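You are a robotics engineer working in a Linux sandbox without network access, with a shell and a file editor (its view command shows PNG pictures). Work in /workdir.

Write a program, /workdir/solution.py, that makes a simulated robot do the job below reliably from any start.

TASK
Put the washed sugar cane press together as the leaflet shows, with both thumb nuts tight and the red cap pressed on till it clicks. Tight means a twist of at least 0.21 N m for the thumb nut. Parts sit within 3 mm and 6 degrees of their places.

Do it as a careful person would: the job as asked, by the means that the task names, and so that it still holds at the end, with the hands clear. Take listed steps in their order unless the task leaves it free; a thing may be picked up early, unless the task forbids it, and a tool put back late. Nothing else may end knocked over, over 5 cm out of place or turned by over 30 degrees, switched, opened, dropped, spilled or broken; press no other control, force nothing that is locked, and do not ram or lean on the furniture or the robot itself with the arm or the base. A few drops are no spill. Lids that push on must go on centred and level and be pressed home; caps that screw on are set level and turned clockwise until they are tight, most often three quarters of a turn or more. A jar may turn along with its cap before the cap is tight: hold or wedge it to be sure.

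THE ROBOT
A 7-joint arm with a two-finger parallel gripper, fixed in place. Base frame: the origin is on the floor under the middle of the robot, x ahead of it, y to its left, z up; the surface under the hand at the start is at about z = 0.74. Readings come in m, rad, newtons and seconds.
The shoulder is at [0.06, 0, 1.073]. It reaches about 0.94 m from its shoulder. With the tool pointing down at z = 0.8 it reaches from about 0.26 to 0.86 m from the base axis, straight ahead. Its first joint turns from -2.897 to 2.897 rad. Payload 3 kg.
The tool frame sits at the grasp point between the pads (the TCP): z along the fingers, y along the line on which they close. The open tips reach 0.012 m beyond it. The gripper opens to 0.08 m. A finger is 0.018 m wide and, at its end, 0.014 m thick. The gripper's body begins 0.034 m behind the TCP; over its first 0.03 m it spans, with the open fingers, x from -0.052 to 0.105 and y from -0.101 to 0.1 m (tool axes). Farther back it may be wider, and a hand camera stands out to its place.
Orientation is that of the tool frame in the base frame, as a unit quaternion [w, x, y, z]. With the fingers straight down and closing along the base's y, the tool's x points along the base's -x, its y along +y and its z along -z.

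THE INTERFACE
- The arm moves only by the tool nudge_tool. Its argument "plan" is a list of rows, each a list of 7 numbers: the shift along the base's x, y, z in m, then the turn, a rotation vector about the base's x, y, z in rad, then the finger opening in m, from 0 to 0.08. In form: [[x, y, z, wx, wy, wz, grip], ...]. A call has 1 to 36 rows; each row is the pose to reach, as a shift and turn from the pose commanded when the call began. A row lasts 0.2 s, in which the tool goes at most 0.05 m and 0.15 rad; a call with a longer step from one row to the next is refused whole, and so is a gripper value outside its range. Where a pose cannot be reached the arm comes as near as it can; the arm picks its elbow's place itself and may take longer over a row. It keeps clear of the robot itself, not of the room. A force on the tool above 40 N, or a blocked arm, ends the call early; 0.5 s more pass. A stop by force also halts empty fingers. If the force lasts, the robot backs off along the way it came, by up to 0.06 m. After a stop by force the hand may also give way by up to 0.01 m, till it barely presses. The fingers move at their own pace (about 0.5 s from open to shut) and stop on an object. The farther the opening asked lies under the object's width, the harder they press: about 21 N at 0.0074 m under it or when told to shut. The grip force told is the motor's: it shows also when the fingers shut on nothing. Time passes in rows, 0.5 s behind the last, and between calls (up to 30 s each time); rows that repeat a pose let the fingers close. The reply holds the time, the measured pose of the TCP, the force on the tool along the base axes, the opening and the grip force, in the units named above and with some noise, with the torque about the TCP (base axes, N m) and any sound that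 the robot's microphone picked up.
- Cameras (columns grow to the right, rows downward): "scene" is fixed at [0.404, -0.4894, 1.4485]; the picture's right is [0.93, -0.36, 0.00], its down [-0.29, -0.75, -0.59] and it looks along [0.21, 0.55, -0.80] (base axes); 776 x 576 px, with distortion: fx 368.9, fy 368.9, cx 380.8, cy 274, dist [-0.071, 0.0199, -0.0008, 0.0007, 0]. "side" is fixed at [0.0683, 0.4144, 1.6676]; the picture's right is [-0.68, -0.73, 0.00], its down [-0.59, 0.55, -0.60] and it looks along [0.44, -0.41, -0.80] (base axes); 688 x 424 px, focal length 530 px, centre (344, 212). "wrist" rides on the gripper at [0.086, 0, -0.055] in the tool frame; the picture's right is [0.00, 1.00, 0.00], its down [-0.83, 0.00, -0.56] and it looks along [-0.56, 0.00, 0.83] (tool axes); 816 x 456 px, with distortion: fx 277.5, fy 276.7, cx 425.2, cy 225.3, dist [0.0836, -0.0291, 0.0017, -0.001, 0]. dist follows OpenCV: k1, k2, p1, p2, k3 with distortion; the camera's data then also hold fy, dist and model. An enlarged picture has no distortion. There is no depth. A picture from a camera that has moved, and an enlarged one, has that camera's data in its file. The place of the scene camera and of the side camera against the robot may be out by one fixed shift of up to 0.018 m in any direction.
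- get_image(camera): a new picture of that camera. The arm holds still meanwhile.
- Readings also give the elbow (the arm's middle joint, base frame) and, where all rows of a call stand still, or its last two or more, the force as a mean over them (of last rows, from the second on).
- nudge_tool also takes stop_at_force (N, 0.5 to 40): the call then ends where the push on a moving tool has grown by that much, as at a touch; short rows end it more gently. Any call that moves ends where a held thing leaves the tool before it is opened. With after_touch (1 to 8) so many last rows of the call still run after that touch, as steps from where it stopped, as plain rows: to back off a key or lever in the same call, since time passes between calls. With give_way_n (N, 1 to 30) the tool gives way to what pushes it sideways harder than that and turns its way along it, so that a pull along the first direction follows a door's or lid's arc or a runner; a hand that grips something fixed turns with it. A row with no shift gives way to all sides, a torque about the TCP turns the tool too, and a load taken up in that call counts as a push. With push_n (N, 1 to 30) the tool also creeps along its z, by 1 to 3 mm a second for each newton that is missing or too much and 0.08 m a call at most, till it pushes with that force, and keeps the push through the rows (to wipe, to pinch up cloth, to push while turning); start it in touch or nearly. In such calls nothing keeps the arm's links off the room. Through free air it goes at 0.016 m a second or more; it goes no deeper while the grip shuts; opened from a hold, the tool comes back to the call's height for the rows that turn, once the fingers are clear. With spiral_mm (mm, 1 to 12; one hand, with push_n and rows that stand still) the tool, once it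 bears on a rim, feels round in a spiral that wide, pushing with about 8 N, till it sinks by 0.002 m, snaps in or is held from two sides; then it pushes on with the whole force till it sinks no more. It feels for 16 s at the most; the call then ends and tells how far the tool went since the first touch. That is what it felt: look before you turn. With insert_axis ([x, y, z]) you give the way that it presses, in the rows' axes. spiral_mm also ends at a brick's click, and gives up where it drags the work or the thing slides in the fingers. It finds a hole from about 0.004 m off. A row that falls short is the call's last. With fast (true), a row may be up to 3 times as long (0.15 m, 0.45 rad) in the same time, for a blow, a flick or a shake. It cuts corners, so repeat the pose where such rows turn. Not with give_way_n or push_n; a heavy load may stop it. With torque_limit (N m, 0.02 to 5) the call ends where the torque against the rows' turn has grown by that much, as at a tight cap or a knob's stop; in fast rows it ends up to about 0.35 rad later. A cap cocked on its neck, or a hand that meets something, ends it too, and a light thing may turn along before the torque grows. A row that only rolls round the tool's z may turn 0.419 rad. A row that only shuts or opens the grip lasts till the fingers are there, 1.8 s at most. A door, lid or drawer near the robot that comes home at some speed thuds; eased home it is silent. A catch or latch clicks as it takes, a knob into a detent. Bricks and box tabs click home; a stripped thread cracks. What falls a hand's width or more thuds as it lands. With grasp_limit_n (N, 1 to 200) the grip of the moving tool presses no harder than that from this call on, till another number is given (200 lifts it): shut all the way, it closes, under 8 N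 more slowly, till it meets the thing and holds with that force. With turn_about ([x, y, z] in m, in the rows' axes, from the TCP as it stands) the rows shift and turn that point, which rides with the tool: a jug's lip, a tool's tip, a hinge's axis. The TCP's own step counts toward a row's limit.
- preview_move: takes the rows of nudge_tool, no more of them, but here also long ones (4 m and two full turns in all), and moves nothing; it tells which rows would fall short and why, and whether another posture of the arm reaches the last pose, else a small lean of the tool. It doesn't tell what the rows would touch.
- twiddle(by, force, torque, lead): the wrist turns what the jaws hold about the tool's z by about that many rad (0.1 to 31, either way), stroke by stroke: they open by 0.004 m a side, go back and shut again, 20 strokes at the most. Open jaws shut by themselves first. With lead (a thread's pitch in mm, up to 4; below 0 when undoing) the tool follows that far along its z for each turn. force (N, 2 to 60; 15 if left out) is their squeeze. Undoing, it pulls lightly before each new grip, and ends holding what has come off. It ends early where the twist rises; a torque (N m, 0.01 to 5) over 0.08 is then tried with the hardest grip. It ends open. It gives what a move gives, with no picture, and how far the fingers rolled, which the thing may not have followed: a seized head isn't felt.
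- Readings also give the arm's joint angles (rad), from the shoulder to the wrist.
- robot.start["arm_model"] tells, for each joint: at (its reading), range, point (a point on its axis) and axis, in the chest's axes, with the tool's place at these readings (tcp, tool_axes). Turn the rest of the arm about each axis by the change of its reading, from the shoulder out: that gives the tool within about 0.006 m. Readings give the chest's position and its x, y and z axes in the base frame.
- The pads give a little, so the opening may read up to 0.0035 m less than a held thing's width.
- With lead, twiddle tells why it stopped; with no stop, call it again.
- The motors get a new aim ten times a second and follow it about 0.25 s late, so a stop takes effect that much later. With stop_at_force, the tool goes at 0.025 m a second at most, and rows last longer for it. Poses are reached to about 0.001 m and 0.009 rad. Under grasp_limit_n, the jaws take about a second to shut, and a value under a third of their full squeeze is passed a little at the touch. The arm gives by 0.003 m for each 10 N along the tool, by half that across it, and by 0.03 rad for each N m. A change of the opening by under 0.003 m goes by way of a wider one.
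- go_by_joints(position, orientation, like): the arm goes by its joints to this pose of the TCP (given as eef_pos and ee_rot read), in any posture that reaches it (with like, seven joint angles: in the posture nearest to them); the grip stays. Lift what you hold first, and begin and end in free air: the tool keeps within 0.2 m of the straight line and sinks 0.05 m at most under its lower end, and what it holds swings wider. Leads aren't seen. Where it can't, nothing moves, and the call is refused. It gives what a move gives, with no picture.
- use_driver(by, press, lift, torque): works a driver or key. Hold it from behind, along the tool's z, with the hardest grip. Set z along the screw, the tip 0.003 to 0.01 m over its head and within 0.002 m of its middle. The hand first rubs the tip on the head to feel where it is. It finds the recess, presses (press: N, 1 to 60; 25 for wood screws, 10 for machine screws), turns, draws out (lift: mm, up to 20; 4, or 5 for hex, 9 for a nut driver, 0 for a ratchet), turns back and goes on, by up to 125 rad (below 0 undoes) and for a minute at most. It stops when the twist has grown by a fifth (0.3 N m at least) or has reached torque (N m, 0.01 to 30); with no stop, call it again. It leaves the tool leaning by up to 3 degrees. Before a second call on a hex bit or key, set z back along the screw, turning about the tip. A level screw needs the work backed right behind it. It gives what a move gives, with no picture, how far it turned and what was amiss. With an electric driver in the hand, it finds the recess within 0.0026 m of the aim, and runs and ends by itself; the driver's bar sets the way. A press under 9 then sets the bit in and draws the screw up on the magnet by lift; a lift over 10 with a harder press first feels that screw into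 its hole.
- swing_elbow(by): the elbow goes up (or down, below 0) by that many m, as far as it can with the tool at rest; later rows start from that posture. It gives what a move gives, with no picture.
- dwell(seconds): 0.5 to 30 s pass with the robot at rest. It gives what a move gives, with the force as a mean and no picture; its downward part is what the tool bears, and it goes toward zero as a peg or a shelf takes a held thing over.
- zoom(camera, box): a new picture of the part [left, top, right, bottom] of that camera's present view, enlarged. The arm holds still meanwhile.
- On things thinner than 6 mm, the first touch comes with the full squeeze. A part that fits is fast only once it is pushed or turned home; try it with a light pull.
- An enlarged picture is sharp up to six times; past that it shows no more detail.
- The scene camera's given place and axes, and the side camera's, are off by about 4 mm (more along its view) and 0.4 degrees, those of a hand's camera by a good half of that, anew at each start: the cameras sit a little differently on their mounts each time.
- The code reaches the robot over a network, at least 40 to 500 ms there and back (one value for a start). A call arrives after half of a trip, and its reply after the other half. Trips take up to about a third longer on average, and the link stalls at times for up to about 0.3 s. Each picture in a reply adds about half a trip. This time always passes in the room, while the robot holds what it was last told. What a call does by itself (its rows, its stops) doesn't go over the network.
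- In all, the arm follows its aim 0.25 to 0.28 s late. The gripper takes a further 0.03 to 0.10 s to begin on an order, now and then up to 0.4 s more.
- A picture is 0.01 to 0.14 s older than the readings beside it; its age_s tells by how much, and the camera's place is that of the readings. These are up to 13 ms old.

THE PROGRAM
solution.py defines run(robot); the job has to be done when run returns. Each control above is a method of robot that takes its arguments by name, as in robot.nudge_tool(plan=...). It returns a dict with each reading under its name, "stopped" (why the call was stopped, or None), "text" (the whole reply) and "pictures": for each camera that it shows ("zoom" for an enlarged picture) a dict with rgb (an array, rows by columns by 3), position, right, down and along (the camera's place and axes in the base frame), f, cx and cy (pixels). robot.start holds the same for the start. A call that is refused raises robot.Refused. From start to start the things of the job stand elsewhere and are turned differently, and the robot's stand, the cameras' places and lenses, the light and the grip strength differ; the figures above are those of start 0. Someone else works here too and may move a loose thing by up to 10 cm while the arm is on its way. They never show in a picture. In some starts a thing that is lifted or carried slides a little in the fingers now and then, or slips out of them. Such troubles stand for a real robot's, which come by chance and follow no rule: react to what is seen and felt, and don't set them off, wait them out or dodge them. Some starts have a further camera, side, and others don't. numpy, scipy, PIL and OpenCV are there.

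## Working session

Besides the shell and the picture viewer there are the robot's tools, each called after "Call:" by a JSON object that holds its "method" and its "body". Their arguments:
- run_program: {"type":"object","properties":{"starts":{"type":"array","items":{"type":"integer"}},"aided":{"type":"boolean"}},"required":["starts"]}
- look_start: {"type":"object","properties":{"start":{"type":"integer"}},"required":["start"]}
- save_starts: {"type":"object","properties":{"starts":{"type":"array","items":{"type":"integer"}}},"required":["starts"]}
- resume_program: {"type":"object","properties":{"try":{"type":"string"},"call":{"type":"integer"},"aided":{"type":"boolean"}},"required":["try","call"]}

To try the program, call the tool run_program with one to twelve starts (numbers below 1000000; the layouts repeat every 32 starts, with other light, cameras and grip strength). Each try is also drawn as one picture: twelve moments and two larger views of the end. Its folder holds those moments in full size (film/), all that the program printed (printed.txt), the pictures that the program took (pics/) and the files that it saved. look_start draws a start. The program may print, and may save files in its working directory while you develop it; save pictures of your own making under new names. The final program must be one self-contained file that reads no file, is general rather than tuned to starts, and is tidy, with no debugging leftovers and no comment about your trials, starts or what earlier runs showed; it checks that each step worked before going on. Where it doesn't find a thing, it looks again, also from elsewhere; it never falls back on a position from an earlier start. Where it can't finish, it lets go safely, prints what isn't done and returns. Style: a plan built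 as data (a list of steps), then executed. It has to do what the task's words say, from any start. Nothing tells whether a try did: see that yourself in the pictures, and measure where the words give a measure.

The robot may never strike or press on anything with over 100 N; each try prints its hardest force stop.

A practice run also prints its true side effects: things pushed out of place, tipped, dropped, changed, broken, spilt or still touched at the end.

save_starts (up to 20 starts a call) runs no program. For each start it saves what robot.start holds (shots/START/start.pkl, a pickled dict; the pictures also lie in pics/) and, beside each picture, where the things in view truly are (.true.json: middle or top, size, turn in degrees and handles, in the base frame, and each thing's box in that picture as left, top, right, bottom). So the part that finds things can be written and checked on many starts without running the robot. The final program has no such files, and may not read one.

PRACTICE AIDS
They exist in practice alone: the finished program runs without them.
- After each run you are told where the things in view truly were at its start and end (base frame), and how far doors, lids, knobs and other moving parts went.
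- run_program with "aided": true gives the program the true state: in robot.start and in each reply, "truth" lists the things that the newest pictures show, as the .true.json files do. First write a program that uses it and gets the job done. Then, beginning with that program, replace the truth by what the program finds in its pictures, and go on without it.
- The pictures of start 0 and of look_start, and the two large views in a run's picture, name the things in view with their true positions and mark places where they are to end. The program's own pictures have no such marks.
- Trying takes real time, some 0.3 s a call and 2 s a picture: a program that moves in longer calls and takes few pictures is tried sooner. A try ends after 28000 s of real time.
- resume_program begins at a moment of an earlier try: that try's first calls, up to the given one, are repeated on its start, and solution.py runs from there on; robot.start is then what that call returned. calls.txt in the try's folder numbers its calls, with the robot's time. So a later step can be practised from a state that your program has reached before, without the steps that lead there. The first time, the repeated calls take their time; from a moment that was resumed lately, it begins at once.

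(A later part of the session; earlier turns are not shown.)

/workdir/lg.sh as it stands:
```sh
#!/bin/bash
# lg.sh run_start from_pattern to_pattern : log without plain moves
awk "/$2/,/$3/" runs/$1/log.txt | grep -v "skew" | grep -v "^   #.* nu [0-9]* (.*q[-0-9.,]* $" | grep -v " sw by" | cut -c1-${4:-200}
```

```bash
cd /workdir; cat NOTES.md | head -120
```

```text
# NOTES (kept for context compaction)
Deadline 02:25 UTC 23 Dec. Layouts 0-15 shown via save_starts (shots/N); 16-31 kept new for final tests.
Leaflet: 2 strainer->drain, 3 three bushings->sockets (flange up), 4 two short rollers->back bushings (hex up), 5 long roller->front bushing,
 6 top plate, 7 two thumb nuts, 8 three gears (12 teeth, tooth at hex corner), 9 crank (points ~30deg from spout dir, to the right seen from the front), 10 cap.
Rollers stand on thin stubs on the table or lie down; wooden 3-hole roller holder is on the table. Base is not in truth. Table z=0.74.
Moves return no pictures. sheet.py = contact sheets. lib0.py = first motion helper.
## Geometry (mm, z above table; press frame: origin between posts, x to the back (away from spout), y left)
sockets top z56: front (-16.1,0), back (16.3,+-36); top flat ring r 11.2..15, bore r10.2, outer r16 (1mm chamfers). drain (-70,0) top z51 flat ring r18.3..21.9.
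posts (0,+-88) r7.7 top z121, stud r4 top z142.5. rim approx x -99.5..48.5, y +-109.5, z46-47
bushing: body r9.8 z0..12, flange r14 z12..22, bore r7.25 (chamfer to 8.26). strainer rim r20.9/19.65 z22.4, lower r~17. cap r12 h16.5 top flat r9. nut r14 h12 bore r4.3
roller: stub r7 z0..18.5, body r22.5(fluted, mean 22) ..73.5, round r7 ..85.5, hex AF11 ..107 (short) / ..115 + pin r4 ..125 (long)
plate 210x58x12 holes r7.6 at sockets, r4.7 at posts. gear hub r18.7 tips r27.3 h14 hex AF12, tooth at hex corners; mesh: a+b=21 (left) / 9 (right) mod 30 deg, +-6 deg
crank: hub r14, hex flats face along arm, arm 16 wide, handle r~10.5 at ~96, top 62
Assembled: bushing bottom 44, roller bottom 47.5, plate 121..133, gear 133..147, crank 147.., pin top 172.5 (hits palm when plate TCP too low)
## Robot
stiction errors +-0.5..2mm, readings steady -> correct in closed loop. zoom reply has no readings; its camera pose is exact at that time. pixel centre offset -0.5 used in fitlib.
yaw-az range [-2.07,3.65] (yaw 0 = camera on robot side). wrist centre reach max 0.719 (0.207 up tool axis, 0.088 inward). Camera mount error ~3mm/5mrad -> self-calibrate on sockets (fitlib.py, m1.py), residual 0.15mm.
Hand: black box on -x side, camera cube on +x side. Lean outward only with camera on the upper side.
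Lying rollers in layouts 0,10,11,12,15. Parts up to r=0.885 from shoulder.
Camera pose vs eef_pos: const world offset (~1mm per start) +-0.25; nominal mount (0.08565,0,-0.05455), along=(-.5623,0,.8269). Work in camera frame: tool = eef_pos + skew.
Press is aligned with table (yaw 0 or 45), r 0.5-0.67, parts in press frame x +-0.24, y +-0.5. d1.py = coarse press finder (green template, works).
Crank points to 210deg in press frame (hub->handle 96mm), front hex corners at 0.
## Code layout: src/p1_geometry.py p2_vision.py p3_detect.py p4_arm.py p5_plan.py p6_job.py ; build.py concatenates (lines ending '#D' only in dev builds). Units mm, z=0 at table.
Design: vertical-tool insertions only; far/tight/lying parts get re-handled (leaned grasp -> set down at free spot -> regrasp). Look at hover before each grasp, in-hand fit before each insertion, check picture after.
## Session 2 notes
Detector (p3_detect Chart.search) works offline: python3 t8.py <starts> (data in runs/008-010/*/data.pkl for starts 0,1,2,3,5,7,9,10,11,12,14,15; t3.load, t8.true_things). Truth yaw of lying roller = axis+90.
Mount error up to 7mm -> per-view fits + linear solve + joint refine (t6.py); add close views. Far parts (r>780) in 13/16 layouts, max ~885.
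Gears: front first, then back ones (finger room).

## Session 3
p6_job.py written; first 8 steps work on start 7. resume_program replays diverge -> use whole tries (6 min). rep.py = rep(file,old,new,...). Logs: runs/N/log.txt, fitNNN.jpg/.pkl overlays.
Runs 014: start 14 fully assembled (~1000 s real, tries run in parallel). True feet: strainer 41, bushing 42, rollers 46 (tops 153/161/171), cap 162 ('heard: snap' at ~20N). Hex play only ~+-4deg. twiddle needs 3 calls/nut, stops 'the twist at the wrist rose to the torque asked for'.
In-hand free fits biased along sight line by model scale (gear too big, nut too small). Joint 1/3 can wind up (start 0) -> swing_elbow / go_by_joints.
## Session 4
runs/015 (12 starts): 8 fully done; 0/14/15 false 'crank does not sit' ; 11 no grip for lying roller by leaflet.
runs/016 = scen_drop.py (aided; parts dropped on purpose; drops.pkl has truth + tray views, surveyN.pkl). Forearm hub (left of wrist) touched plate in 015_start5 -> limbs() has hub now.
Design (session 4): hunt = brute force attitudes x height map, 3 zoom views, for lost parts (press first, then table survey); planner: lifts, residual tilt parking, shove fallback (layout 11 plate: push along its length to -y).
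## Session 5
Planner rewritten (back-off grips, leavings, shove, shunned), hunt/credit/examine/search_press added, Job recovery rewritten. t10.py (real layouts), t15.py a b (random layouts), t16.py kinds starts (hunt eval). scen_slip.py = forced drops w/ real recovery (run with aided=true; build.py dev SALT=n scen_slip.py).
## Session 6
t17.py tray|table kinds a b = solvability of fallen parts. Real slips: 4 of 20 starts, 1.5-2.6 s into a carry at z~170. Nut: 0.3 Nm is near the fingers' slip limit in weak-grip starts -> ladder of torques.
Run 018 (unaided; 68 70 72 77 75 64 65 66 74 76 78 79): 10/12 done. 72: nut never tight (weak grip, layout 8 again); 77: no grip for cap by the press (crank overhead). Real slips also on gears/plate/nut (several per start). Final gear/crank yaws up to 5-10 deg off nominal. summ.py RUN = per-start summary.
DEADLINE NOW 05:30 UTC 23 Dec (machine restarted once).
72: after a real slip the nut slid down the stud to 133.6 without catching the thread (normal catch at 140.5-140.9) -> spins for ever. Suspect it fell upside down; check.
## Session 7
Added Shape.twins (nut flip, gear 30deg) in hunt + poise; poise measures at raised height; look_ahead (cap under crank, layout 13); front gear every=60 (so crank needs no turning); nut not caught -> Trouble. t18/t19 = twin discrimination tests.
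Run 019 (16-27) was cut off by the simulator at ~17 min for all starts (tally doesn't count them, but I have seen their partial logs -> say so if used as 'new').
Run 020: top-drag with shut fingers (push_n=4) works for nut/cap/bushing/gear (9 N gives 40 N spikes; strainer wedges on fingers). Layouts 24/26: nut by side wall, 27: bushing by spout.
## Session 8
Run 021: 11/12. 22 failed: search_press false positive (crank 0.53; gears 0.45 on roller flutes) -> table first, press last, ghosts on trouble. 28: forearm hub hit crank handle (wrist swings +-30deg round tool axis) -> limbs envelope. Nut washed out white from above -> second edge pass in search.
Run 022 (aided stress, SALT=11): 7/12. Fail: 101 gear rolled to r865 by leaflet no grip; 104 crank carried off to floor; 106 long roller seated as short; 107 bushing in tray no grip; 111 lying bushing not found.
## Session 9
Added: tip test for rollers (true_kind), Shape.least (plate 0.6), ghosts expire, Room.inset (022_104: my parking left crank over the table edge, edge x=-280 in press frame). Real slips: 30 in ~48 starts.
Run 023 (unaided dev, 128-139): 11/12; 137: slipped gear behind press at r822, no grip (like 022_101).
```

```bash
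cd /workdir; cat src/p6_job.py
```

```text
# ---------------------------------------------------------------- the job

@dataclass
class Step:
    kind: str
    at: tuple                 # where the part's axis stands in the press
    entry: float              # the height of its foot when it first meets the press
    foot: float               # the height of its foot when it is home
    action: str = "set_in"
    phase: float = 0.0        # its turn against the press, in degrees
    every: float = 10.0       # the turn after which it fits again
    corner: float = 0.0       # where its hexagon has a corner


PLAN = [
    Step("strainer", DRAIN, 51, 41),
    Step("bushing", FRONT, 56, 42),
    Step("bushing", LEFT, 56, 42),
    Step("bushing", RIGHT, 56, 42),
    Step("short roller", LEFT, 64, 46),
    Step("short roller", RIGHT, 64, 46),
    Step("long roller", FRONT, 64, 46),
    Step("plate", (0, 0), 171, 121, every=360),
    Step("nut", POSTS[0], 142.5, 133, "screw_on"),
    Step("nut", POSTS[1], 142.5, 133, "screw_on"),
    Step("gear", FRONT, 171, 133, "key_on", phase=0, every=60),
    Step("gear", LEFT, 153, 133, "key_on", phase=21, every=30),
    Step("gear", RIGHT, 153, 133, "key_on", phase=9, every=30),
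    Step("crank", FRONT, 171, 147, "key_on", phase=210, every=360, corner=30),
    Step("cap", FRONT, 171, 162, "press_on"),
]
FURNISHINGS = ("carton", "leaflet", "holder")
NUT_TORQUES = (0.28, 0.28, 0.28, 0.28, 0.25, 0.25, 0.23)    # N m, lower where the fingers slip on the nut
ATTEMPTS = 12


def sits(kind, place, seat):
    """Whether a part at this place counts as being in the seat."""
    askew = abs(wrap(heading(place[:3, 0]) - heading(seat[:3, 0]))) if SHAPES[kind].period > 1 else 0
    return norm((place - seat)[:3, 3]) < 4 and tilt(place) < 5 * DEG and askew < 5 * DEG


class Job:
    def __init__(self, robot):
        self.arm = Arm(robot)
        self.troubles = (Trouble, robot.Refused)
        self.press = None
        self.things = []
        self.surveys = 0
        self.strays = set()       # the kinds of which one got out of hand and may lie anywhere, any way up
        self.ghosts = []          # things that were seen from afar, but not from near by
        self.shunned = []         # tool poses at which taking or leaving a thing has failed
        self.held = None          # the thing in the fingers
        self.hold = np.eye(4)     # the tool's pose in that thing's frame
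        self.width = 0.0          # the gap of the fingers on it

    # ------------------------------------------------------------ moving

    @property
    def room(self):
        return Room([thing for thing in self.things if thing is not self.held], self.shunned)

    @property
    def load(self):
        """The pose of the held thing."""
        return self.arm.tool @ inv(self.hold)

    def move(self, poses, opening=None, retreat=False, **options):
        """Go through poses, minding the held thing and the arm. Gives the reason for a stop."""
        stopped = self.arm.follow(poses, opening, **options)
        if self.held and (self.arm.gap < self.width - 4 or "left the tool" in str(stopped)):
            lost, self.held = self.held, None
            self.things.remove(lost)
            self.strays.add(lost.kind)
            raise Trouble(f"the {lost.kind} slipped out of the fingers")
        if "leant on" in self.arm.reply["text"] and not retreat:
            raise Trouble("the arm touched something")
        return stopped

    def travel(self, tool, opening=None, floor=CRUISE):
        arm = self.arm
        for _ in range(3):
            if self.held:
                path = self.room.route(arm.aim, tool, arm.gap, (self.held.shape, inv(self.hold)))
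            else:
                arm.unwind()
                path = self.room.route(arm.aim, tool, max(arm.gap, opening or 0), floor=floor)
            stopped = self.move(path, opening)
            if not stopped:
                return
            if stopped != SHORT:
                break
            if arm.winding > 1.2:
                arm.unwind()
        raise Trouble(f"the arm was held up on its way ({stopped})")

    def feel_down(self, depth, force, step=1.5):
        """Lower the tool until it meets something; tells if it did."""
        rows = [above(self.arm.aim, -down) for down in np.linspace(0, depth, int(abs(depth) / step) + 2)[1:]]
        return bool(self.move(rows, stop_at_force=force))

    def rise(self):
        return self.move([within_reach(above(self.arm.aim, max(30, 210 - self.arm.aim[2, 3])))], retreat=True)

    def go_to_look(self, tools, floor=CRUISE):
        """Take the empty hand to the first of these poses that it reaches, or as near as it can get."""
        tool = self.room.raised(next(filter(reachable, tools), within_reach(tools[-1])), 80, floor=floor)
        try:
            self.travel(within_reach(tool), 80, floor)
        except Trouble:
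            self.rise()

    # ------------------------------------------------------------ looking

    def find_press(self):
        """Find the press, and with it the camera's true place on the hand."""
        arm = self.arm
        views = [View(picture) for picture in arm.reply["pictures"].values()]
        for bearing in (0, 35, 70, -35, -70, None):
            mark, place = max(map(spot_press, views), key=lambda fit: fit[0])
            log('press', mark, ps(place))  #D
            if mark > 0.5 and self.measure_press(place):
                return
            if bearing is not None:
                target = SHOULDER * (1, 1, 0) + 560 * turn(z=bearing * DEG)[:3, 0]
                self.move([within_reach(above(arm.aim, max(350 - arm.aim[2, 3], 0)))])
                self.move(between(arm.aim, viewpoint(target, bearing * DEG, 22 * DEG, 450)), 80)
                views = [arm.picture(), arm.picture("scene")]
        raise Trouble("the press is nowhere to be seen")

    def measure_press(self, place):
        self.press = Thing("press", place, fixed=True)
        self.things = [self.press]
        bed, views = carry(place, ring(70, 55, -25)[:, :3]), []
        for roll, slant, distance in ((-80, 22, 320), (-80, 26, 185), (10, 26, 185), (55, 14, 330),
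                                      (100, 26, 185), (190, 26, 185)):
            tool = viewpoint(bed.mean(axis=0), azimuth(place) + roll * DEG, slant * DEG, distance)
            self.travel(within_reach(tool), 80, floor=CRUISE if views else 280)
            views.append(self.arm.zoom(bed, 15))
        self.press.place, fix, support = calibrate(place, views)
        if support > 0.45:
            self.arm.fix = fix
        return support > 0.45

    @property
    def known(self):
        return [thing for thing in self.things if thing.fixed or thing.measured]

    def missing(self):
        """How many things of each kind are neither in their seats nor measured."""
        return Counter([*FURNISHINGS, *(step.kind for step in PLAN)]) - Counter(thing.kind for thing in self.known)

    def survey(self):
        """Look the whole table over afresh, each time from other places."""
        frame, views = self.press.place, []
        askew, aside = ((0, 0), (25, 50), (-25, -50))[self.surveys % 3]
        self.surveys += 1
        for x, y in (*((-130, y) for y in (-390, -130, 130, 390)), *((80, y) for y in (390, 130, -130, -390))):
            target = carry(frame, np.array([[x, y + aside, 0.0]]))[0]
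            self.go_to_look([viewpoint(target, heading(frame[:3, 0]) + askew * DEG, slant * DEG, 400)
                             for slant in (10, 18, 26, 34, 42, 50, 10)], floor=280)
            views.append(self.arm.picture())
        self.things = self.known + Chart(frame, BENCH, views).search(self.missing(), self.known + self.ghosts)
        trace_survey(self, views)  #D

    def look_round(self, points, distance, border):
        """Enlarged pictures of these points from three sides."""
        middle, views = (points.min(axis=0) + points.max(axis=0)) / 2, []
        for side in (-60, 30, 120) if self.surveys % 2 else (90, 0, -70):
            self.go_to_look([viewpoint(middle, azimuth(pose(middle)) + share * side * DEG, slant * DEG, distance)
                             for share, slant in ((1, 24), (0.7, 32), (0.5, 40), (0.3, 50), (0.3, 35))])
            views.append(self.arm.zoom(points, border))
        return views

    def search_press(self):
        """The stray parts that seem to have fallen on the press or against it."""
        strays, found = [kind for kind in self.missing() if kind in self.strays], []
        if strays:
            views = self.look_round(np.vstack([thing.cloud for thing in self.things if thing.fixed]), 300, 30)
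        for stray in strays:
            bounds = np.add(TRAY, max(30, 0.6 * SHAPES[stray].size) * np.array([-1, 1, -1, 1]))
            chart = Chart(self.press.place, bounds, views)
            for _ in range(self.missing()[stray]):
                mark, thing = max((chart.hunt(kind, self.known + self.ghosts + found)
                                   for kind in self.lookalikes(stray)), key=lambda fit: fit[0])
                if mark < SHAPES[stray].least:
                    break
                thing.kind = self.true_kind(thing.kind, thing.place, views)
                found.append(thing)
        return found

    def take_stock(self):
        """Find the loose things afresh. One that seems to be on the press counts if the table lacks it."""
        for thing in self.things:
            thing.measured &= thing.kind not in self.strays
        suspects = self.search_press()
        self.survey()
        rivals = [thing for thing in self.room.loose if any(thing.kind == each.kind for each in suspects)]
        self.things += suspects
        for thing in rivals:
            with suppress(Trouble):
                self.examine(thing)
        for thing in suspects:
            if thing.kind in self.missing() and all(norm(other.middle - thing.middle) > 9 for other in self.known):
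                thing.measured = True
            else:
                self.things.remove(thing)

    def neighbours(self, thing):
        return [other for other in self.things if other is not thing and apart(other.place, thing.place) < 200]

    def lookalikes(self, kind):
        """A kind, and those that may be mistaken for it."""
        family = next(family for family in FAMILIES if kind in family)
        return [other for other in family if other == kind or other in self.missing()]

    def true_kind(self, kind, place, views):
        """The kind of a fitted thing, with a second look at a roller's tip, where alone the two differ."""
        def support(other):
            return refine(TIPS[other], place, views, (0.7, 0.7, 0.7, 0, 0, 0), (1, 0.7, 0.5, 0.4))[1]
        if kind not in TIPS:
            return kind
        return max(self.lookalikes(kind), key=lambda other: support(other) + 0.1 * (other == kind))

    def examine(self, thing):
        """Measure a loose thing from three sides, whichever way up it lies, and make sure of its kind."""
        size = thing.shape.size
        x, y, _ = carry(inv(self.press.place), thing.middle[None])[0]
        reach = 22 + size / 4
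        chart = Chart(self.press.place, (x - reach, x + reach, y - reach, y + reach),
                      self.look_round(thing.cloud, 160 + size, reach))
        others = [other for other in self.neighbours(thing) if other.fixed or norm(other.middle - thing.middle) > 30]
        mark, found = max((chart.hunt(kind, others) for kind in self.lookalikes(thing.kind)), key=lambda fit: fit[0])
        self.things.remove(thing)
        if mark < thing.shape.least:
            self.ghosts.append(thing)
            raise Trouble(f"the {thing.kind} is not where it was seen")
        expected, thing.place, thing.measured = thing.kind, found.place, True
        thing.kind = self.true_kind(found.kind, found.place, chart.views)
        self.things.append(thing)
        if thing.kind != expected:
            raise Trouble(f"what looked like a {expected} is a {thing.kind}")

    def inspect(self, thing):
        """Measure a loose thing from where the hand is, and from all round if that leaves a doubt."""
        start = thing.place
        view = self.arm.zoom(thing.cloud, 14)
        pivot = upright(*thing.middle[:2], heading(start[:3, 1]))
        if tilt(start) > 60 * DEG or thing.shape.period > 1:
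            yaws = np.concatenate([span(12.5, 2.5), span(12.5, 2.5) + 180])
        else:
            yaws = span(30 if thing.shape.period else 0, 2.5)
        places = grid_of(start, pivot, span(11, 1.2), span(11, 1.2), turns=[turn(z=yaw * DEG) for yaw in yaws])
        fits = {kind: best_fit(SHAPES[kind], places, [view], 1.2, (3, 3, 0, 0, 0, 0.1 * (len(yaws) > 1)),
                               inv(start) @ pivot, screens_of(self.neighbours(thing)))
                for kind in self.lookalikes(thing.kind)}
        place, support = fits[thing.kind]
        trace_fit('inspect', view, thing.shape, start, place, support)  #D
        log('   rivals', *['%s %.2f' % (k, f[1]) for k, f in fits.items()])  #D
        if support > max(0.62, *(rival - 0.05 for _, rival in fits.values())) \
                and self.true_kind(thing.kind, place, [view]) == thing.kind:
            thing.place, thing.measured = place, True
        else:
            self.examine(thing)

    def measure_hold(self, twins=()):
        """Find out how the held thing has moved in the fingers; tells if it could."""
        arm, shape = self.arm, self.held.shape
        view = arm.zoom(carry(self.load, shape.core), 10)
        tool = view.reported @ inv(MOUNT)
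        screens, spin, fits = [(tool, fingers(arm.gap))], 0.03 * bool(shape.period), []
        for step in (1.0, 2.0):
            for start in (tool @ inv(self.hold) @ twin for twin in (np.eye(4), *twins)):
                places = grid_of(start, tool, span(6 * step, step), (0,), span(9 * step, step),
                                 [turn(y=lean * DEG) for lean in span(12 * step, 2)])
                fits.append((start, *best_fit(shape, places, [view], step, (3, 0.3, 2, 0.005, 0.06, spin),
                                              inv(start) @ tool, screens)))
            start, place, support = max(fits, key=lambda fit: fit[2])
            if support > 0.68:
                break
        log('   twins', *[fit[2] for fit in fits])  #D
        trace_fit('hold', view, shape, start, place, support, tool)  #D
        if support < shape.least:
            return False
        sideways, _, along = tool[:3, :3].T @ (place - start)[:3, 3]
        if np.ptp(shape.core, axis=0).max() < 70 and abs(sideways) < 3.5 \
                and norm(turn_between(start, place)[:2]) < 3 * DEG:
            # One picture tells a small thing's distance less well than the grasp does.
            slid = pose((along + 0.67 * sideways) * tool[:3, 2]) @ start
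            place = refine(shape, slid, [view], (0, 0, 2, 0, 0, spin), (1, 0.7, 0.5), tool, screens)[0]
            log('   kept', tool[:3, :3].T @ (place - start)[:3, 3])  #D
< truncated lines 294-302 >
...n self.things if thing.fixed and thing.kind == "gear")
        places = grid_of(start, start, span(1.5, 0.5), span(1.5, 0.5), span(1, 1),
                         [turn(z=yaw * DEG) for yaw in span(30, 3)])
        for facing in (0, 70, -70):
            self.go_to_look([viewpoint(top.mean(axis=0), azimuth(start) + facing * DEG, 26 * DEG, 110)])
            view = self.arm.zoom(top, 5)
            fits.append(best_fit(shape, places, [view], 0.5, (1, 1, 1, 0, 0, 0.1), screens=screens))
            trace_fit('shaft', view, shape, start, *fits[-1])  #D
            if fits[-1][1] > 0.6:
                break
        return heading(max(fits, key=lambda fit: fit[1])[0][:3, 0])

    def check(self, thing, seat):
        """Look if a part that was let go sits in its seat."""
        shape = thing.shape
        view = self.arm.zoom(carry(seat, shape.core), 10)
        yaws = span({"gear": 30, "crank": 12}.get(thing.kind, 0), 3)
        places = grid_of(seat, seat, span(1, 1), span(1, 1), np.arange(-3, 26), [turn(z=yaw * DEG) for yaw in yaws])
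        place, support = best_fit(shape, places, [view], 1.0, (0.3, 0.3, 3, 0.02, 0.02, 0.1 * bool(shape.period)),
                                  screens=screens_of(self.neighbours(thing)))
        trace_fit('check', view, shape, seat, place, support, self.press.place)  #D
        if support < 0.5 or not sits(thing.kind, place, seat):
            raise Trouble(f"the {thing.kind} does not sit in its place")
        thing.place = place

    # ------------------------------------------------------------ taking and leaving

    def reach_down(self, thing, grip):
        """Lower the fingers beside a thing."""
        arm, tool = self.arm, thing.place @ grip.tool
        thing.measured = False
        over = above(tool, thing.cloud[:, 2].max() - lowest(fingers(grip.opening), tool) + 4)
        self.move(between(arm.aim, above(tool, arm.aim[2, 3] - tool[2, 3])), grip.opening)
        if self.move([over, over], stop_at_force=8) not in (None, SHORT):
            raise Trouble(f"the hand met something over the {thing.kind}")
        arm.settle(tool, 0.8)
        if self.feel_down(arm.tool[2, 3] - tool[2, 3], 6, step=4) and arm.tool[2, 3] > tool[2, 3] + 2.5:
            raise Trouble(f"the fingers met something on their way down to the {thing.kind}")

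    def pick(self, thing, grip):
        arm = self.arm
        self.reach_down(thing, grip)
        arm.grip(0)
        if abs(arm.gap + 0.5 - grip.width) > 3:
            if arm.gap > 3:
                self.strays.add(thing.kind)
            arm.grip(grip.opening)
            raise Trouble(f"the fingers did not close on the {thing.kind}")
        self.held, self.width, self.hold = thing, arm.gap, inv(thing.place) @ arm.tool
        closing = self.hold[:3, 1]
        self.hold[:3, 3] -= closing * (closing @ (self.hold - grip.tool)[:3, 3])

    def push(self, thing, grip, place):
        arm, way = self.arm, (place - thing.place)[:3, 3]
        self.reach_down(thing, grip)
        start, on_top = arm.tool, lowest(fingers(0), arm.tool) > thing.middle[2] + 2
        path = [pose(share * way) @ arm.aim for share in np.linspace(0, 1, int(norm(way) / 3) + 2)]
        if on_top:
            self.move(path[:1] * 3 + path, push_n=4.5, insert_axis=[0, 0, -1])
        else:
            self.move(path, stop_at_force=15)
            self.move([pose(-5 * unit(way)) @ arm.aim])
        thing.place = pose((arm.tool - start)[:3, 3] * (1, 1, 0) - unit(way)) @ thing.place
        self.rise()

    def let_go(self, play=8):
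        arm = self.arm
        self.held.place, self.held = self.load, None
        self.move([arm.aim] * 2, self.width + 1.5 + play, retreat=True)
        self.move([above(arm.aim, 5), above(arm.aim, 15), above(arm.aim, 35)], retreat=True)

    def park(self, place):
        """Leave the held thing on the table."""
        thing = self.held
        self.travel(above(place, 45) @ self.hold)
        if not (sure := self.measure_hold()):
            self.strays.add(thing.kind)
        self.move([above(place, 42) @ self.hold] * 2)
        if not self.feel_down(36, 5, step=5):
            self.feel_down(14 if sure else 50, 3, step=1)
        elif sure and self.load[2, 3] > place[2, 3] + 14:
            raise Trouble(f"something lies where the {thing.kind} was to be left")
        self.let_go(12)
        thing.place = come_to_rest(thing.shape, thing.place)

    @property
    def spots(self):
        """Places on the table that may serve to leave a part at."""
        x, y = np.meshgrid(np.arange(-210, 170, 20.0), np.arange(-500, 501, 20.0))
        spots = carry(self.press.place, np.column_stack([x.ravel(), y.ravel(), 0 * x.ravel()]))
        for tool in self.shunned:
            spots = spots[norm(spots[:, :2] - tool[:2, 3], axis=1) > 70]
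        return spots[abs(norm((spots - SHOULDER)[:, :2], axis=1) - 550) < 150]

    def choose(self, kind, seats):
        """The loose part to use next: one that lies on the press, else the easiest to take."""
        loose = [thing for thing in self.things if thing.kind == kind and not thing.fixed]
        if not loose:
            self.strays.add(kind)
            self.ghosts = []
            raise Trouble(f"no {kind} was found")
        return min(loose, key=lambda thing: (thing.cloud[:, 2].min() < 25, not direct(self.room, thing, seats, 1),
                                             apart(thing.place, self.press.place)))

    def fetch(self, wanted, seats):
        """Get a part into the fingers by a grip that serves its seat."""
        for _ in range(16):
            if wanted.kind in self.strays and not wanted.measured:
                self.examine(wanted)
            move = next_move(self.room, wanted, seats, self.spots)
            thing, grip, place = move.thing, move.grip, move.place
            log(' grip', thing.kind, ts(thing.place @ grip.tool), grip.tool[:3, 3], grip.opening, grip.cost, place is not None and ps(place))  #D
            tool = thing.place @ grip.tool
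            way = inv(self.arm.aim) @ hover(tool)
            if norm(way[:3, 3]) > 6 or norm(turn_between(np.eye(4), way)) > 6 * DEG:
                self.travel(hover(tool), grip.opening)
            if not thing.measured:
                self.inspect(thing)
                continue
            with self.risking(tool):
                if grip.width:
                    self.pick(thing, grip)
                else:
                    self.push(thing, grip, place)
            if place is None:
                return
            if grip.width:
                with self.risking(place @ grip.tool):
                    self.park(place)
        raise Trouble(f"the {wanted.kind} could not be brought into a good grip")

    @contextmanager
    def risking(self, tool):
        """A tool pose stays shunned if the work at it ends in trouble."""
        self.shunned.append(tool)
        yield
        self.shunned.pop()

    # ------------------------------------------------------------ seating parts

    def poise(self, step, seats, shaft):
        """Bring the held part exactly over the seat that suits the hand, in line with the shaft; gives the seat."""
        arm, room, thing, height = self.arm, self.room, self.held, step.entry - step.foot + 3
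        seat = room.best_place(seats, self.hold, self.width + 8)
        self.travel(room.raised(above(seat, height + 10) @ self.hold, arm.gap, (thing.shape, inv(self.hold))))
        sure = self.measure_hold(thing.shape.twins)
        seats = [seat for seat in seats if norm(turn_between(self.load, seat)) < 36 * DEG]
        if not (sure and seats):
            raise Trouble(f"the {thing.kind} does not sit in the fingers as it should")
        seat = min(seats, key=lambda seat: norm(turn_between(self.load, seat)))
        askew = 0.0 if shaft is None else wrap(shaft + step.corner * DEG - heading(seat[:3, 0]), 60 * DEG)
        log(' askew', np.degrees(askew))  #D
        tool = above(seat, height) @ turn(z=askew) @ self.hold
        self.move([above(tool, max(arm.aim[2, 3] - tool[2, 3] - 8, 3))] * 2)
        if self.feel_down(arm.aim[2, 3] - tool[2, 3], 10, step=5):
            raise Trouble(f"the {thing.kind} met something over its seat")
        arm.settle(tool, 0.5, inv(self.hold))
        return seat

    def swivel(self, angle, lift=0.0):
        """Turn the held thing about its own axis."""
        place = above(self.arm.aim, lift) @ inv(self.hold)
        shares = [*np.linspace(0, 1, int(abs(angle) / 0.06) + 2), 1]
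        self.move([place @ turn(z=angle * share) @ self.hold for share in shares])

    def sink(self, goal, beyond, swivels=(), feel_round=True):
        """Lower the held thing's foot to a height, feeling for the way in where it catches."""
        for angle in (0, *swivels):
            if angle:
                self.swivel(angle * DEG, lift=1.5)
            self.feel_down(max(self.load[2, 3] - goal + beyond, 0), 8)
            for _ in range(2 * feel_round):
                if self.load[2, 3] > goal + 2.5:
                    self.move([self.arm.aim] * 3, push_n=10, spiral_mm=3.5)
            if self.load[2, 3] > goal + 3.5 and not angle:
                self.measure_hold()
            log(' height', self.load[2, 3], goal)  #D
            if self.load[2, 3] < goal + 3.5:
                return
        raise Trouble(f"the {self.held.kind} did not go in")

    def set_in(self, step, seat):
        self.sink(step.foot, 3, swivels=(0.7, -1.4))
        self.let_go()

    def screw_on(self, step, seat):
        arm = self.arm
        fresh = self.load[2, 3] > step.entry + 1
        self.feel_down(max(self.load[2, 3] - step.foot, 1), 5, step=1)
        log(' height', self.load[2, 3], step.foot)  #D
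        if fresh and self.load[2, 3] < step.foot + 4:
            raise Trouble("the nut slides over the thread")
        roll = arm.reply["joint angles"][6]
        self.held.place, self.held = seat, None
        for spell, torque in enumerate(NUT_TORQUES):
            arm.call("twiddle", by=31, force=15, torque=torque, lead=1.25)
            arm.aim, arm.opening = arm.tool, arm.gap
            if tight := "torque asked for" in arm.reply["text"]:
                break
            if spell > 1 and arm.tool[2, 3] > step.foot + 17:
                self.feel_down(arm.tool[2, 3] - step.foot - 15, 5)
        back = roll - arm.reply["joint angles"][6]
        self.move([above(arm.aim, 15), above(arm.aim, 35)])
        self.move([arm.aim @ turn(z=back * share) for share in np.linspace(0, 1, 9)[1:]])
        if not tight:
            raise Trouble("the nut did not come tight")

    def key_on(self, step, seat):
        """Slip a part on its hexagon, turn it with the roller to where it belongs, and lower it home."""
        keyed = 148 if step.kind == "gear" else 152
        self.sink(keyed - 0.7, -0.7, swivels=(8, -16, 24, -32))
        if self.load[2, 3] > step.foot + 2 or step.kind == "crank":
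            for play in (3.5, -3.5, 0):
                self.swivel(wrap(heading(seat[:3, 0]) + play * DEG - heading(self.load[:3, 0])), lift=0.1)
            self.sink(step.foot, 3, swivels=(10, -20, 25), feel_round=step.kind == "crank")
        self.let_go(6)

    def press_on(self, step, seat):
        arm = self.arm
        arm.sounds = ""
        self.sink(step.foot + 1.5, 2)
        for force in (22, 34):
            if not arm.heard_click:
                self.feel_down(3 + 0.4 * force, force, step=1)
        log(' height', self.load[2, 3], step.foot)  #D
        if not arm.heard_click:
            raise Trouble("the cap did not click")
        self.move([arm.tool])
        self.let_go()

    def carry_out(self, step):
        seats = [self.press.place @ upright(*step.at, (step.phase + yaw) * DEG, step.foot)
                 for yaw in np.arange(0, 360, step.every)]
        thing = self.choose(step.kind, seats)
        if thing.measured and any(sits(step.kind, thing.place, seat) for seat in seats) \
                and {"screw_on": False, "press_on": self.arm.heard_click}.get(step.action, True):
            thing.fixed = True
            return
        shaft = self.measure_shaft(step) if step.action == "key_on" else None
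        self.fetch(thing, seats)
        try:
            if apart(self.load, seats[0]) < 2.5 and tilt(self.load) < 5 * DEG and self.load[2, 3] < step.entry + 1:
                seat = min(seats, key=lambda seat: norm(turn_between(self.load, seat)))
            else:
                seat = self.poise(step, seats, shaft)
            getattr(self, step.action)(step, seat)
            self.check(thing, seat)
        except Trouble:
            self.strays.add(step.kind)
            raise
        thing.fixed = True

    # ------------------------------------------------------------ mending what went wrong

    def put_down(self):
        """Come up, and leave what the fingers hold on the table."""
        if self.rise() not in (None, SHORT) and self.held:
            self.strays.add(self.held.kind)
            self.let_go()
        if thing := self.held:
            thing.place = self.load
            grip, steady = Grip(self.hold, self.width, min(self.width + 14, 80)), thing.shape.steady
            for rest in leavings(thing, self.hold, grip.opening, (0, steady, -steady, AS_IT_LIES, *ON_SIDE)):
                if (place := self.room.parking(thing, grip, rest, self.spots, lambda *moved: True)) is not None:
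                    with self.risking(place @ self.hold):
                        return self.park(place)
            raise Trouble(f"there is no place to leave the {thing.kind}")

    def do(self, step):
        self.ghosts, self.shunned = [], []
        for thing in self.things:
            thing.measured = False
        for attempt in range(ATTEMPTS):
            try:
                if attempt:
                    self.put_down()
                    self.take_stock()
                return self.carry_out(step)
            except self.troubles as trouble:
                print(f"{step.kind}: {trouble}")
                log('TROUBLE', trouble)  #D
                trace_scene(self)  #D
        raise Trouble(f"the {step.kind} could not be fitted")

    def withdraw(self):
        """Leave the hand empty and clear of everything."""
        with suppress(*self.troubles):
            self.put_down()
        with suppress(*self.troubles):
            if self.held:
                self.feel_down(self.load[2, 3] + 20, 4, step=4)
                self.let_go()
        with suppress(*self.troubles):
            self.rise()


def run(robot):
    job, steps = Job(robot), list(PLAN)
    resume(job)  #D
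    try:
        job.find_press()
        job.survey()
        while steps:
            skip(job, steps[0])  #D
            job.do(steps[0])
            del steps[0]
        print("The press is put together.")
    except job.troubles as trouble:
        print(f"Giving up: {trouble}. Not done: {', '.join(step.kind for step in steps)}.")
    finally:
        job.withdraw()
```

```bash
cd /workdir; ./lg.sh 024_start145 'STEP 9' 'no nut' 220 | head -120; ls runs/024_start145 | head -100
```

```text
STEP 9 nut (0.0, -88.0) after call 325 real 1570
TROUBLE no nut was found
calls.txt
film
film.png
fit001.jpg
fit001.pkl
fit002.jpg
fit002.pkl
fit003.jpg
fit003.pkl
fit004.jpg
fit004.pkl
fit005.jpg
fit005.pkl
fit006.jpg
fit006.pkl
fit007.jpg
fit007.pkl
fit008.jpg
fit008.pkl
fit009.jpg
fit009.pkl
fit010.jpg
fit010.pkl
fit011.jpg
fit011.pkl
fit012.jpg
fit012.pkl
fit013.jpg
fit013.pkl
fit014.jpg
fit014.pkl
fit015.jpg
fit015.pkl
fit016.jpg
fit016.pkl
fit017.jpg
fit017.pkl
fit018.jpg
fit018.pkl
fit019.jpg
fit019.pkl
fit020.jpg
fit020.pkl
fit021.jpg
fit021.pkl
fit022.jpg
fit022.pkl
fit023.jpg
fit023.pkl
fit024.jpg
fit024.pkl
fit025.jpg
fit025.pkl
fit026.jpg
fit026.pkl
fit027.jpg
fit027.pkl
fit028.jpg
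fit028.pkl
fit029.jpg
fit029.pkl
fit030.jpg
fit030.pkl
fit031.jpg
fit031.pkl
fit032.jpg
fit032.pkl
fit033.jpg
fit033.pkl
fit034.jpg
fit034.pkl
fit035.jpg
fit035.pkl
hunt1.jpg
hunt1.pkl
hunt10.jpg
hunt10.pkl
hunt11.jpg
hunt11.pkl
hunt12.jpg
hunt12.pkl
hunt2.jpg
hunt2.pkl
hunt3.jpg
hunt3.pkl
hunt4.jpg
hunt4.pkl
hunt5.jpg
hunt5.pkl
hunt6.jpg
hunt6.pkl
hunt7.jpg
hunt7.pkl
hunt8.jpg
hunt8.pkl
hunt9.jpg
hunt9.pkl
log.txt
pics
printed.txt
```

```bash
cd /workdir; awk '/STEP 8/,/STEP 9/' runs/024_start145/log.txt | grep -v skew | cut -c1-330 | head -120; cat runs/024_start145/printed.txt | tail -30
```

```text
STEP 8 nut (0.0, 88.0) after call 248 real 1280
 grip nut (450.2 -165.3 14.0 roll 43.0 lean 0.0,-0.0) [0.0, 0.0, 14.0] 46 1.02 False
   #249 t540 nu 15 (449.3 -165.9 145.8 roll 43.2 lean 0.0,-0.3) w45.8 F1,-0,-0.1 T-0.01,-0.02,0.00 q-0.5,0.1,-0.8 
  fit32 inspect 0.87 d [0.55, 0.34, 0.0] rot [0.0, 0.0, 0.0] (450.7 -165.0 0.0 yaw 0.0 tilt 0.0)
   rivals nut 0.87
 grip nut (450.7 -165.0 14.0 roll 42.9 lean 0.0,-0.0) [0.0, 0.0, 14.0] 46 1.02 False
   #251 t542 nu 1 (450.8 -165.4 145.8 roll 43.1 lean 0.0,-0.3) w45.8 F1,0,0.7 T0.03,-0.03,-0.01 q-0.5,0.1,-0.8 
   #252 t547 nu 4 stop_=8 (450.4 -165.5 26.8 roll 43.1 lean 0.0,-0.3) w45.8 F0,0,0.0 T0.00,-0.02,-0.01 q-0.5,0.0,-0.7 
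   #253 t549 nu 4 stop_=6 (450.5 -165.0 15.3 roll 43.1 lean -0.0,-0.2) w45.8 F0,-0,0.6 T0.03,0.00,-0.01 q-0.4,0.0,-0.7 
   #254 t551 nu 3 (450.6 -165.0 15.5 roll 43.1 lean 0.0,-0.3) w26.7 G42 F-1,-0,-0.1 T0.00,-0.03,0.02 q-0.4,0.0,-0.7 
   #255 t556 nu 20 (659.1 19.8 176.8 roll 118.3 lean 0.3,-0.3) w26.7 G42 F0,0,-0.6 T0.01,-0.02,-0.01 q-0.4,0.4,-1.9 
   twins 0.94 0.7
  fit33 hold 0.94 d [-1.35, -0.09, 0.6] rot [0.0, 0.2, 0.0] 
   kept [0.0, -0.0, -0.38]
   #257 t557 nu 2 (659.4 19.8 170.1 roll 118.3 lean 0.3,-0.3) w26.7 G42 F-1,-0,-0.7 T0.00,-0.03,0.00 q-0.4,0.4,-1.9 
   #258 t558 nu 2 stop_=10 (659.8 19.8 161.1 roll 118.3 lean 0.3,-0.3) w26.7 G42 F0,-0,-0.3 T0.00,0.02,0.00 q-0.4,0.4,-1.9 
   #259 t560 nu 2 (660.8 18.4 161.2 roll 118.4 lean 0.3,-0.3) w26.7 G42 F-1,1,-0.9 T0.01,0.03,0.00 q-0.4,0.4,-1.9 
   #260 t562 nu 14 stop_=5 (661.4 17.8 157.6 roll 118.5 lean 0.3,-0.3) w26.6 G42 F-1,-1,-0.4 T-0.01,0.03,-0.01 q-0.4,0.4,-1.9 stopped in row 8: force
 height 142.48 133
   #261 t586 tw by=31 force=15 torqu=0.28 lead=1.25 (669.7 14.2 158.8 roll 48.5 lean 0.1,-0.5) w11.7 G16 F0,0,0.4 T0.02,0.01,-0.01 q-0.0,0.0,-0.8 fingers rolled: 4.363 | strokes: 2 | stopped: the grip shut on nothing
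   #262 t607 tw by=31 force=15 torqu=0.28 lead=1.25 (662.9 12.0 160.0 roll 48.4 lean 0.3,-0.5) w0.0 F1,-1,0.8 T0.03,0.01,-0.02 q-0.0,0.0,-0.8 heard: thud, thud, thud, thud | fingers rolled: 3.142 | strokes: 2 | stopped: the grip shut on nothing
   #263 t609 tw by=31 force=15 torqu=0.28 lead=1.25 (662.9 12.0 160.0 roll 48.4 lean 0.3,-0.5) w0.0 F0,0,-0.2 T0.00,0.02,0.01 q-0.0,0.0,-0.8 fingers rolled: 0.0 | strokes: 0 | stopped: the jaws are shut, and hold nothing
   #264 t611 nu 8 stop_=5 (662.7 12.2 155.8 roll 48.4 lean 0.3,-0.5) w0.0 F0,0,0.7 T0.00,0.03,0.00 q-0.0,0.0,-0.8 stopped in row 5: force
   #265 t613 tw by=31 force=15 torqu=0.28 lead=1.25 (662.8 12.1 155.8 roll 48.4 lean 0.3,-0.5) w0.0 F-0,0,0.3 T0.03,-0.01,0.00 q-0.0,0.0,-0.8 fingers rolled: 0.0 | strokes: 0 | stopped: the jaws are shut, and hold nothing
   #266 t614 nu 6 stop_=5 (662.8 12.1 155.8 roll 48.4 lean 0.3,-0.5) w0.0 F2,-1,0.7 T0.01,-0.04,0.01 q-0.0,0.0,-0.8 stopped in row 3: force
   #267 t616 tw by=31 force=15 torqu=0.25 lead=1.25 (662.9 12.1 155.8 roll 48.4 lean 0.3,-0.5) w0.0 F0,-0,-0.2 T0.00,-0.01,-0.01 q-0.0,0.0,-0.8 fingers rolled: 0.0 | strokes: 0 | stopped: the jaws are shut, and hold nothing
   #268 t618 nu 6 stop_=5 (662.4 12.3 155.8 roll 48.4 lean 0.3,-0.5) w0.0 F-1,0,0.5 T-0.01,0.01,-0.01 q-0.0,0.0,-0.8 stopped in row 3: force
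   #269 t620 tw by=31 force=15 torqu=0.25 lead=1.25 (662.5 12.2 155.8 roll 48.4 lean 0.3,-0.5) w0.0 F0,-0,0.7 T0.01,-0.01,0.02 q-0.0,0.0,-0.8 fingers rolled: 0.0 | strokes: 0 | stopped: the jaws are shut, and hold nothing
   #270 t621 nu 6 stop_=5 (662.3 12.4 155.8 roll 48.4 lean 0.3,-0.5) w0.0 F-1,0,0.2 T-0.01,0.03,-0.04 q-0.0,0.0,-0.8 stopped in row 3: force
   #271 t624 tw by=31 force=15 torqu=0.23 lead=1.25 (661.5 12.9 155.8 roll 48.3 lean 0.3,-0.5) w0.0 F0,-1,0.6 T-0.02,0.02,0.01 q-0.0,0.0,-0.8 fingers rolled: 0.0 | strokes: 0 | stopped: the jaws are shut, and hold nothing
   #272 t625 nu 6 stop_=5 (661.5 12.7 155.8 roll 48.3 lean 0.3,-0.5) w0.0 F1,1,0.2 T-0.01,-0.02,-0.01 q-0.0,0.0,-0.8 stopped in row 4: force
   #273 t626 nu 2 (662.0 11.7 190.8 roll 48.4 lean 0.3,-0.5) w0.0 F0,0,0.7 T-0.02,-0.03,0.01 q-0.0,0.0,-0.8 
   #274 t628 nu 8 (661.8 12.7 190.8 roll 109.8 lean 0.5,-0.3) w0.0 F-0,0,-0.9 T-0.01,-0.01,-0.02 q-0.2,0.2,-1.9 
TROUBLE the nut did not come tight
   #277 t630 nu 1 (661.3 12.6 220.7 roll 109.6 lean 0.5,-0.3) w0.0 F0,-0,-0.5 T0.02,0.02,0.00 q-0.2,0.2,-1.9 
   #278 t633 nu 10 (618.5 -108.3 302.1 roll 94.3 lean -1.8,-0.3) w79.4 F1,0,-0.3 T-0.03,-0.03,-0.03 q-0.3,0.1,-1.6 
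   #280 t637 nu 18 (585.0 -64.5 301.0 roll 0.0 lean 0.1,1.8) w79.4 F-1,-0,-0.3 T-0.01,-0.01,0.01 q-0.2,0.1,-0.0 
   #282 t642 nu 16 (614.6 -34.1 301.9 roll -73.2 lean 1.8,0.4) w79.4 F-0,0,-0.4 T0.01,-0.02,0.00 q-0.1,0.1,1.3 
  hunt1 nut 0.10 (653.5 49.2 141.9 yaw -105.8 tilt 153.2) nut 0.10 (652.8 44.6 142.2 yaw 113.4 tilt 102.6)
   #284 t652 nu 21 (530.0 -510.7 318.4 roll 22.4 lean -6.1,15.0) w79.4 F1,0,-0.3 T0.02,0.02,-0.03 q-0.7,-0.2,-0.4 
   #286 t656 nu 14 (529.2 -248.3 317.0 roll 3.2 lean -1.0,15.7) w79.4 F0,2,-0.5 T0.01,-0.01,0.00 q-0.4,-0.1,-0.1 
   #288 t660 nu 14 (529.3 12.4 316.8 roll -26.5 lean 7.2,14.4) w79.4 F0,-1,0.1 T-0.02,0.00,0.02 q-0.2,0.1,0.4 
   #290 t664 nu 14 (528.5 273.6 316.9 roll -54.9 lean 13.2,9.1) w79.4 F1,0,-0.7 T0.01,0.01,0.00 q0.1,0.4,0.8 
   #292 t667 nu 11 (699.7 289.1 314.4 roll -49.4 lean 6.0,5.3) w79.4 F0,0,-0.2 T0.02,-0.03,-0.02 q0.1,0.4,0.9 
   #294 t670 nu 14 (737.5 11.5 318.8 roll -25.9 lean 6.9,14.1) w79.4 F-0,-1,0.2 T0.00,-0.02,0.01 q-0.2,0.3,0.5 
   #296 t674 nu 13 (698.6 -231.5 315.9 roll -4.9 lean 0.6,8.1) w79.4 F0,0,-0.6 T0.02,-0.02,0.02 q-0.5,0.2,0.1 
   #298 t678 nu 13 (661.4 -470.7 304.6 roll 13.0 lean -0.2,-0.2) w79.4 F1,-0,-1.0 T-0.01,-0.01,-0.01 q-0.7,0.1,-0.2 
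  found carton 991,-518; leaflet 838,-140 L; holder 690,230; crank 404,309; gear 469,-28; gear 627,-393; gear 739,-415; cap 475,-257; nut 537,-465
   #300 t694 nu 17 (535.7 -478.0 145.8 roll -59.1 lean 1.6,1.2) w79.4 F0,-0,0.3 T-0.02,0.01,-0.04 q-0.7,-0.1,0.9 
   #302 t699 nu 18 (550.4 -467.8 146.1 roll 29.4 lean -1.0,1.9) w79.4 F0,1,0.0 T0.04,0.00,0.00 q-0.9,0.1,-0.4 
   #304 t704 nu 18 (540.9 -453.8 145.8 roll 119.1 lean -1.8,-1.1) w79.4 F-1,0,-0.2 T0.03,0.00,0.01 q-1.1,0.4,-1.9 
  hunt2 nut 0.68 (537.5 -464.9 0.0 yaw 0.1 tilt 4.8) nut 0.68 (537.4 -464.7 -0.0 yaw -0.6 tilt 5.7)
 grip nut (537.5 -465.4 14.0 roll 44.3 lean 0.0,0.0) [0.0, 0.0, 14.0] 46 1.02 False
   #306 t711 nu 16 (537.5 -466.6 145.3 roll 44.3 lean -0.1,0.1) w45.5 F0,-0,0.0 T0.01,0.00,0.01 q-0.9,0.2,-0.7 
   #307 t712 nu 1 (537.5 -466.6 145.4 roll 44.3 lean -0.1,0.1) w45.5 F0,-0,-0.2 T-0.02,0.04,0.02 q-0.9,0.2,-0.7 
   #308 t718 nu 4 stop_=8 (537.6 -466.1 28.1 roll 44.3 lean -0.1,0.1) w45.5 F-0,0,0.3 T0.03,-0.01,-0.02 q-0.9,0.1,-0.7 
   #309 t719 nu 4 stop_=6 (537.6 -465.0 13.3 roll 44.2 lean -0.1,0.1) w45.5 F-0,0,-0.1 T0.00,0.00,0.03 q-0.9,0.1,-0.7 
   #310 t721 nu 3 (537.6 -465.1 13.3 roll 44.2 lean -0.1,0.1) w26.9 G42 F-0,0,-0.1 T-0.01,0.04,0.05 q-0.9,0.1,-0.7 
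   #311 t726 nu 22 (660.2 19.9 174.2 roll -1.6 lean 0.0,0.1) w26.5 G42 F-0,-1,0.1 T-0.02,0.03,0.00 q-0.3,0.4,0.2 
   twins 0.93 0.69
  fit34 hold 0.93 d [-1.44, -0.04, 0.97] rot [-0.0, 0.1, -0.0] 
   kept [0.0, -0.0, -0.07]
   #313 t728 nu 2 (661.3 19.6 166.9 roll -1.5 lean 0.0,0.1) w26.5 G42 F0,0,-0.5 T-0.03,-0.01,-0.01 q-0.3,0.4,0.2 
   #314 t729 nu 2 stop_=10 (660.6 19.7 159.2 roll -1.5 lean 0.0,0.1) w26.5 G42 F0,-0,-0.6 T0.01,0.02,-0.02 q-0.3,0.4,0.2 
   #315 t730 nu 2 (660.3 18.5 158.6 roll -1.4 lean 0.0,0.1) w26.5 G42 F-0,-0,0.0 T0.00,0.00,-0.03 q-0.3,0.4,0.2 
   #316 t731 nu 2 (660.9 19.5 158.7 roll -1.5 lean 0.0,0.1) w26.5 G42 F0,-0,0.2 T0.05,-0.02,0.01 q-0.3,0.4,0.2 
   #317 t732 nu 2 (660.9 19.5 158.7 roll -1.5 lean 0.0,0.1) w26.5 G42 F0,0,0.4 T0.02,0.01,-0.02 q-0.3,0.4,0.2 
   #318 t733 nu 2 (660.5 18.4 158.2 roll -1.4 lean 0.0,0.1) w26.5 G42 F0,0,-1.2 T0.00,0.00,-0.01 q-0.3,0.4,0.2 
   #319 t735 nu 12 stop_=5 (660.2 18.6 154.4 roll -1.4 lean 0.0,0.1) w26.5 G42 F0,0,0.4 T-0.04,0.02,0.06 q-0.3,0.4,0.2 stopped in row 6: force
 height 141.17 133
   #320 t799 tw by=31 force=15 torqu=0.28 lead=1.25 (660.4 18.3 151.9 roll -103.2 lean 0.2,-0.7) w41.9 F-0,0,0.1 T-0.03,0.05,0.01 q0.2,-0.2,1.7 fingers rolled: 17.453 | strokes: 7
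   #321 t862 tw by=31 force=15 torqu=0.28 lead=1.25 (661.2 19.0 149.2 roll -134.0 lean 0.1,-0.8) w41.9 F0,0,-0.2 T0.03,0.00,0.01 q0.6,-0.6,2.1 fingers rolled: 16.232 | strokes: 6
   #322 t925 tw by=31 force=15 torqu=0.28 lead=1.25 (660.6 18.8 148.2 roll -16.0 lean -0.3,-1.1) w41.8 F-1,-1,-0.4 T0.02,0.00,0.02 q0.2,-0.2,0.2 fingers rolled: 10.385 | strokes: 6 | stopped: the twist at the wrist rose to the torque asked for
   #323 t926 nu 2 (660.3 19.7 183.2 roll -16.2 lean -0.3,-1.1) w41.8 F-0,-0,-0.9 T0.03,0.04,0.01 q0.2,-0.2,0.2 
   #324 t928 nu 8 (661.2 19.0 183.1 roll -13.6 lean -0.3,-1.0) w41.8 F0,0,0.3 T-0.04,0.00,0.01 q0.2,-0.2,0.2 
  fit35 check 0.93 d [1.1, -0.62, -1.32] rot [-0.3, 0.8, -0.0] 
STEP 9 nut (0.0, -88.0) after call 325 real 1570
bushing: the fingers did not close on the bushing
nut: the nut did not come tight
nut: no nut was found
nut: no nut was found
nut: no nut was found
nut: no nut was found
nut: no nut was found
nut: no nut was found
nut: no nut was found
nut: no nut was found
nut: no nut was found
nut: no nut was found
nut: no nut was found
too many troubles
```

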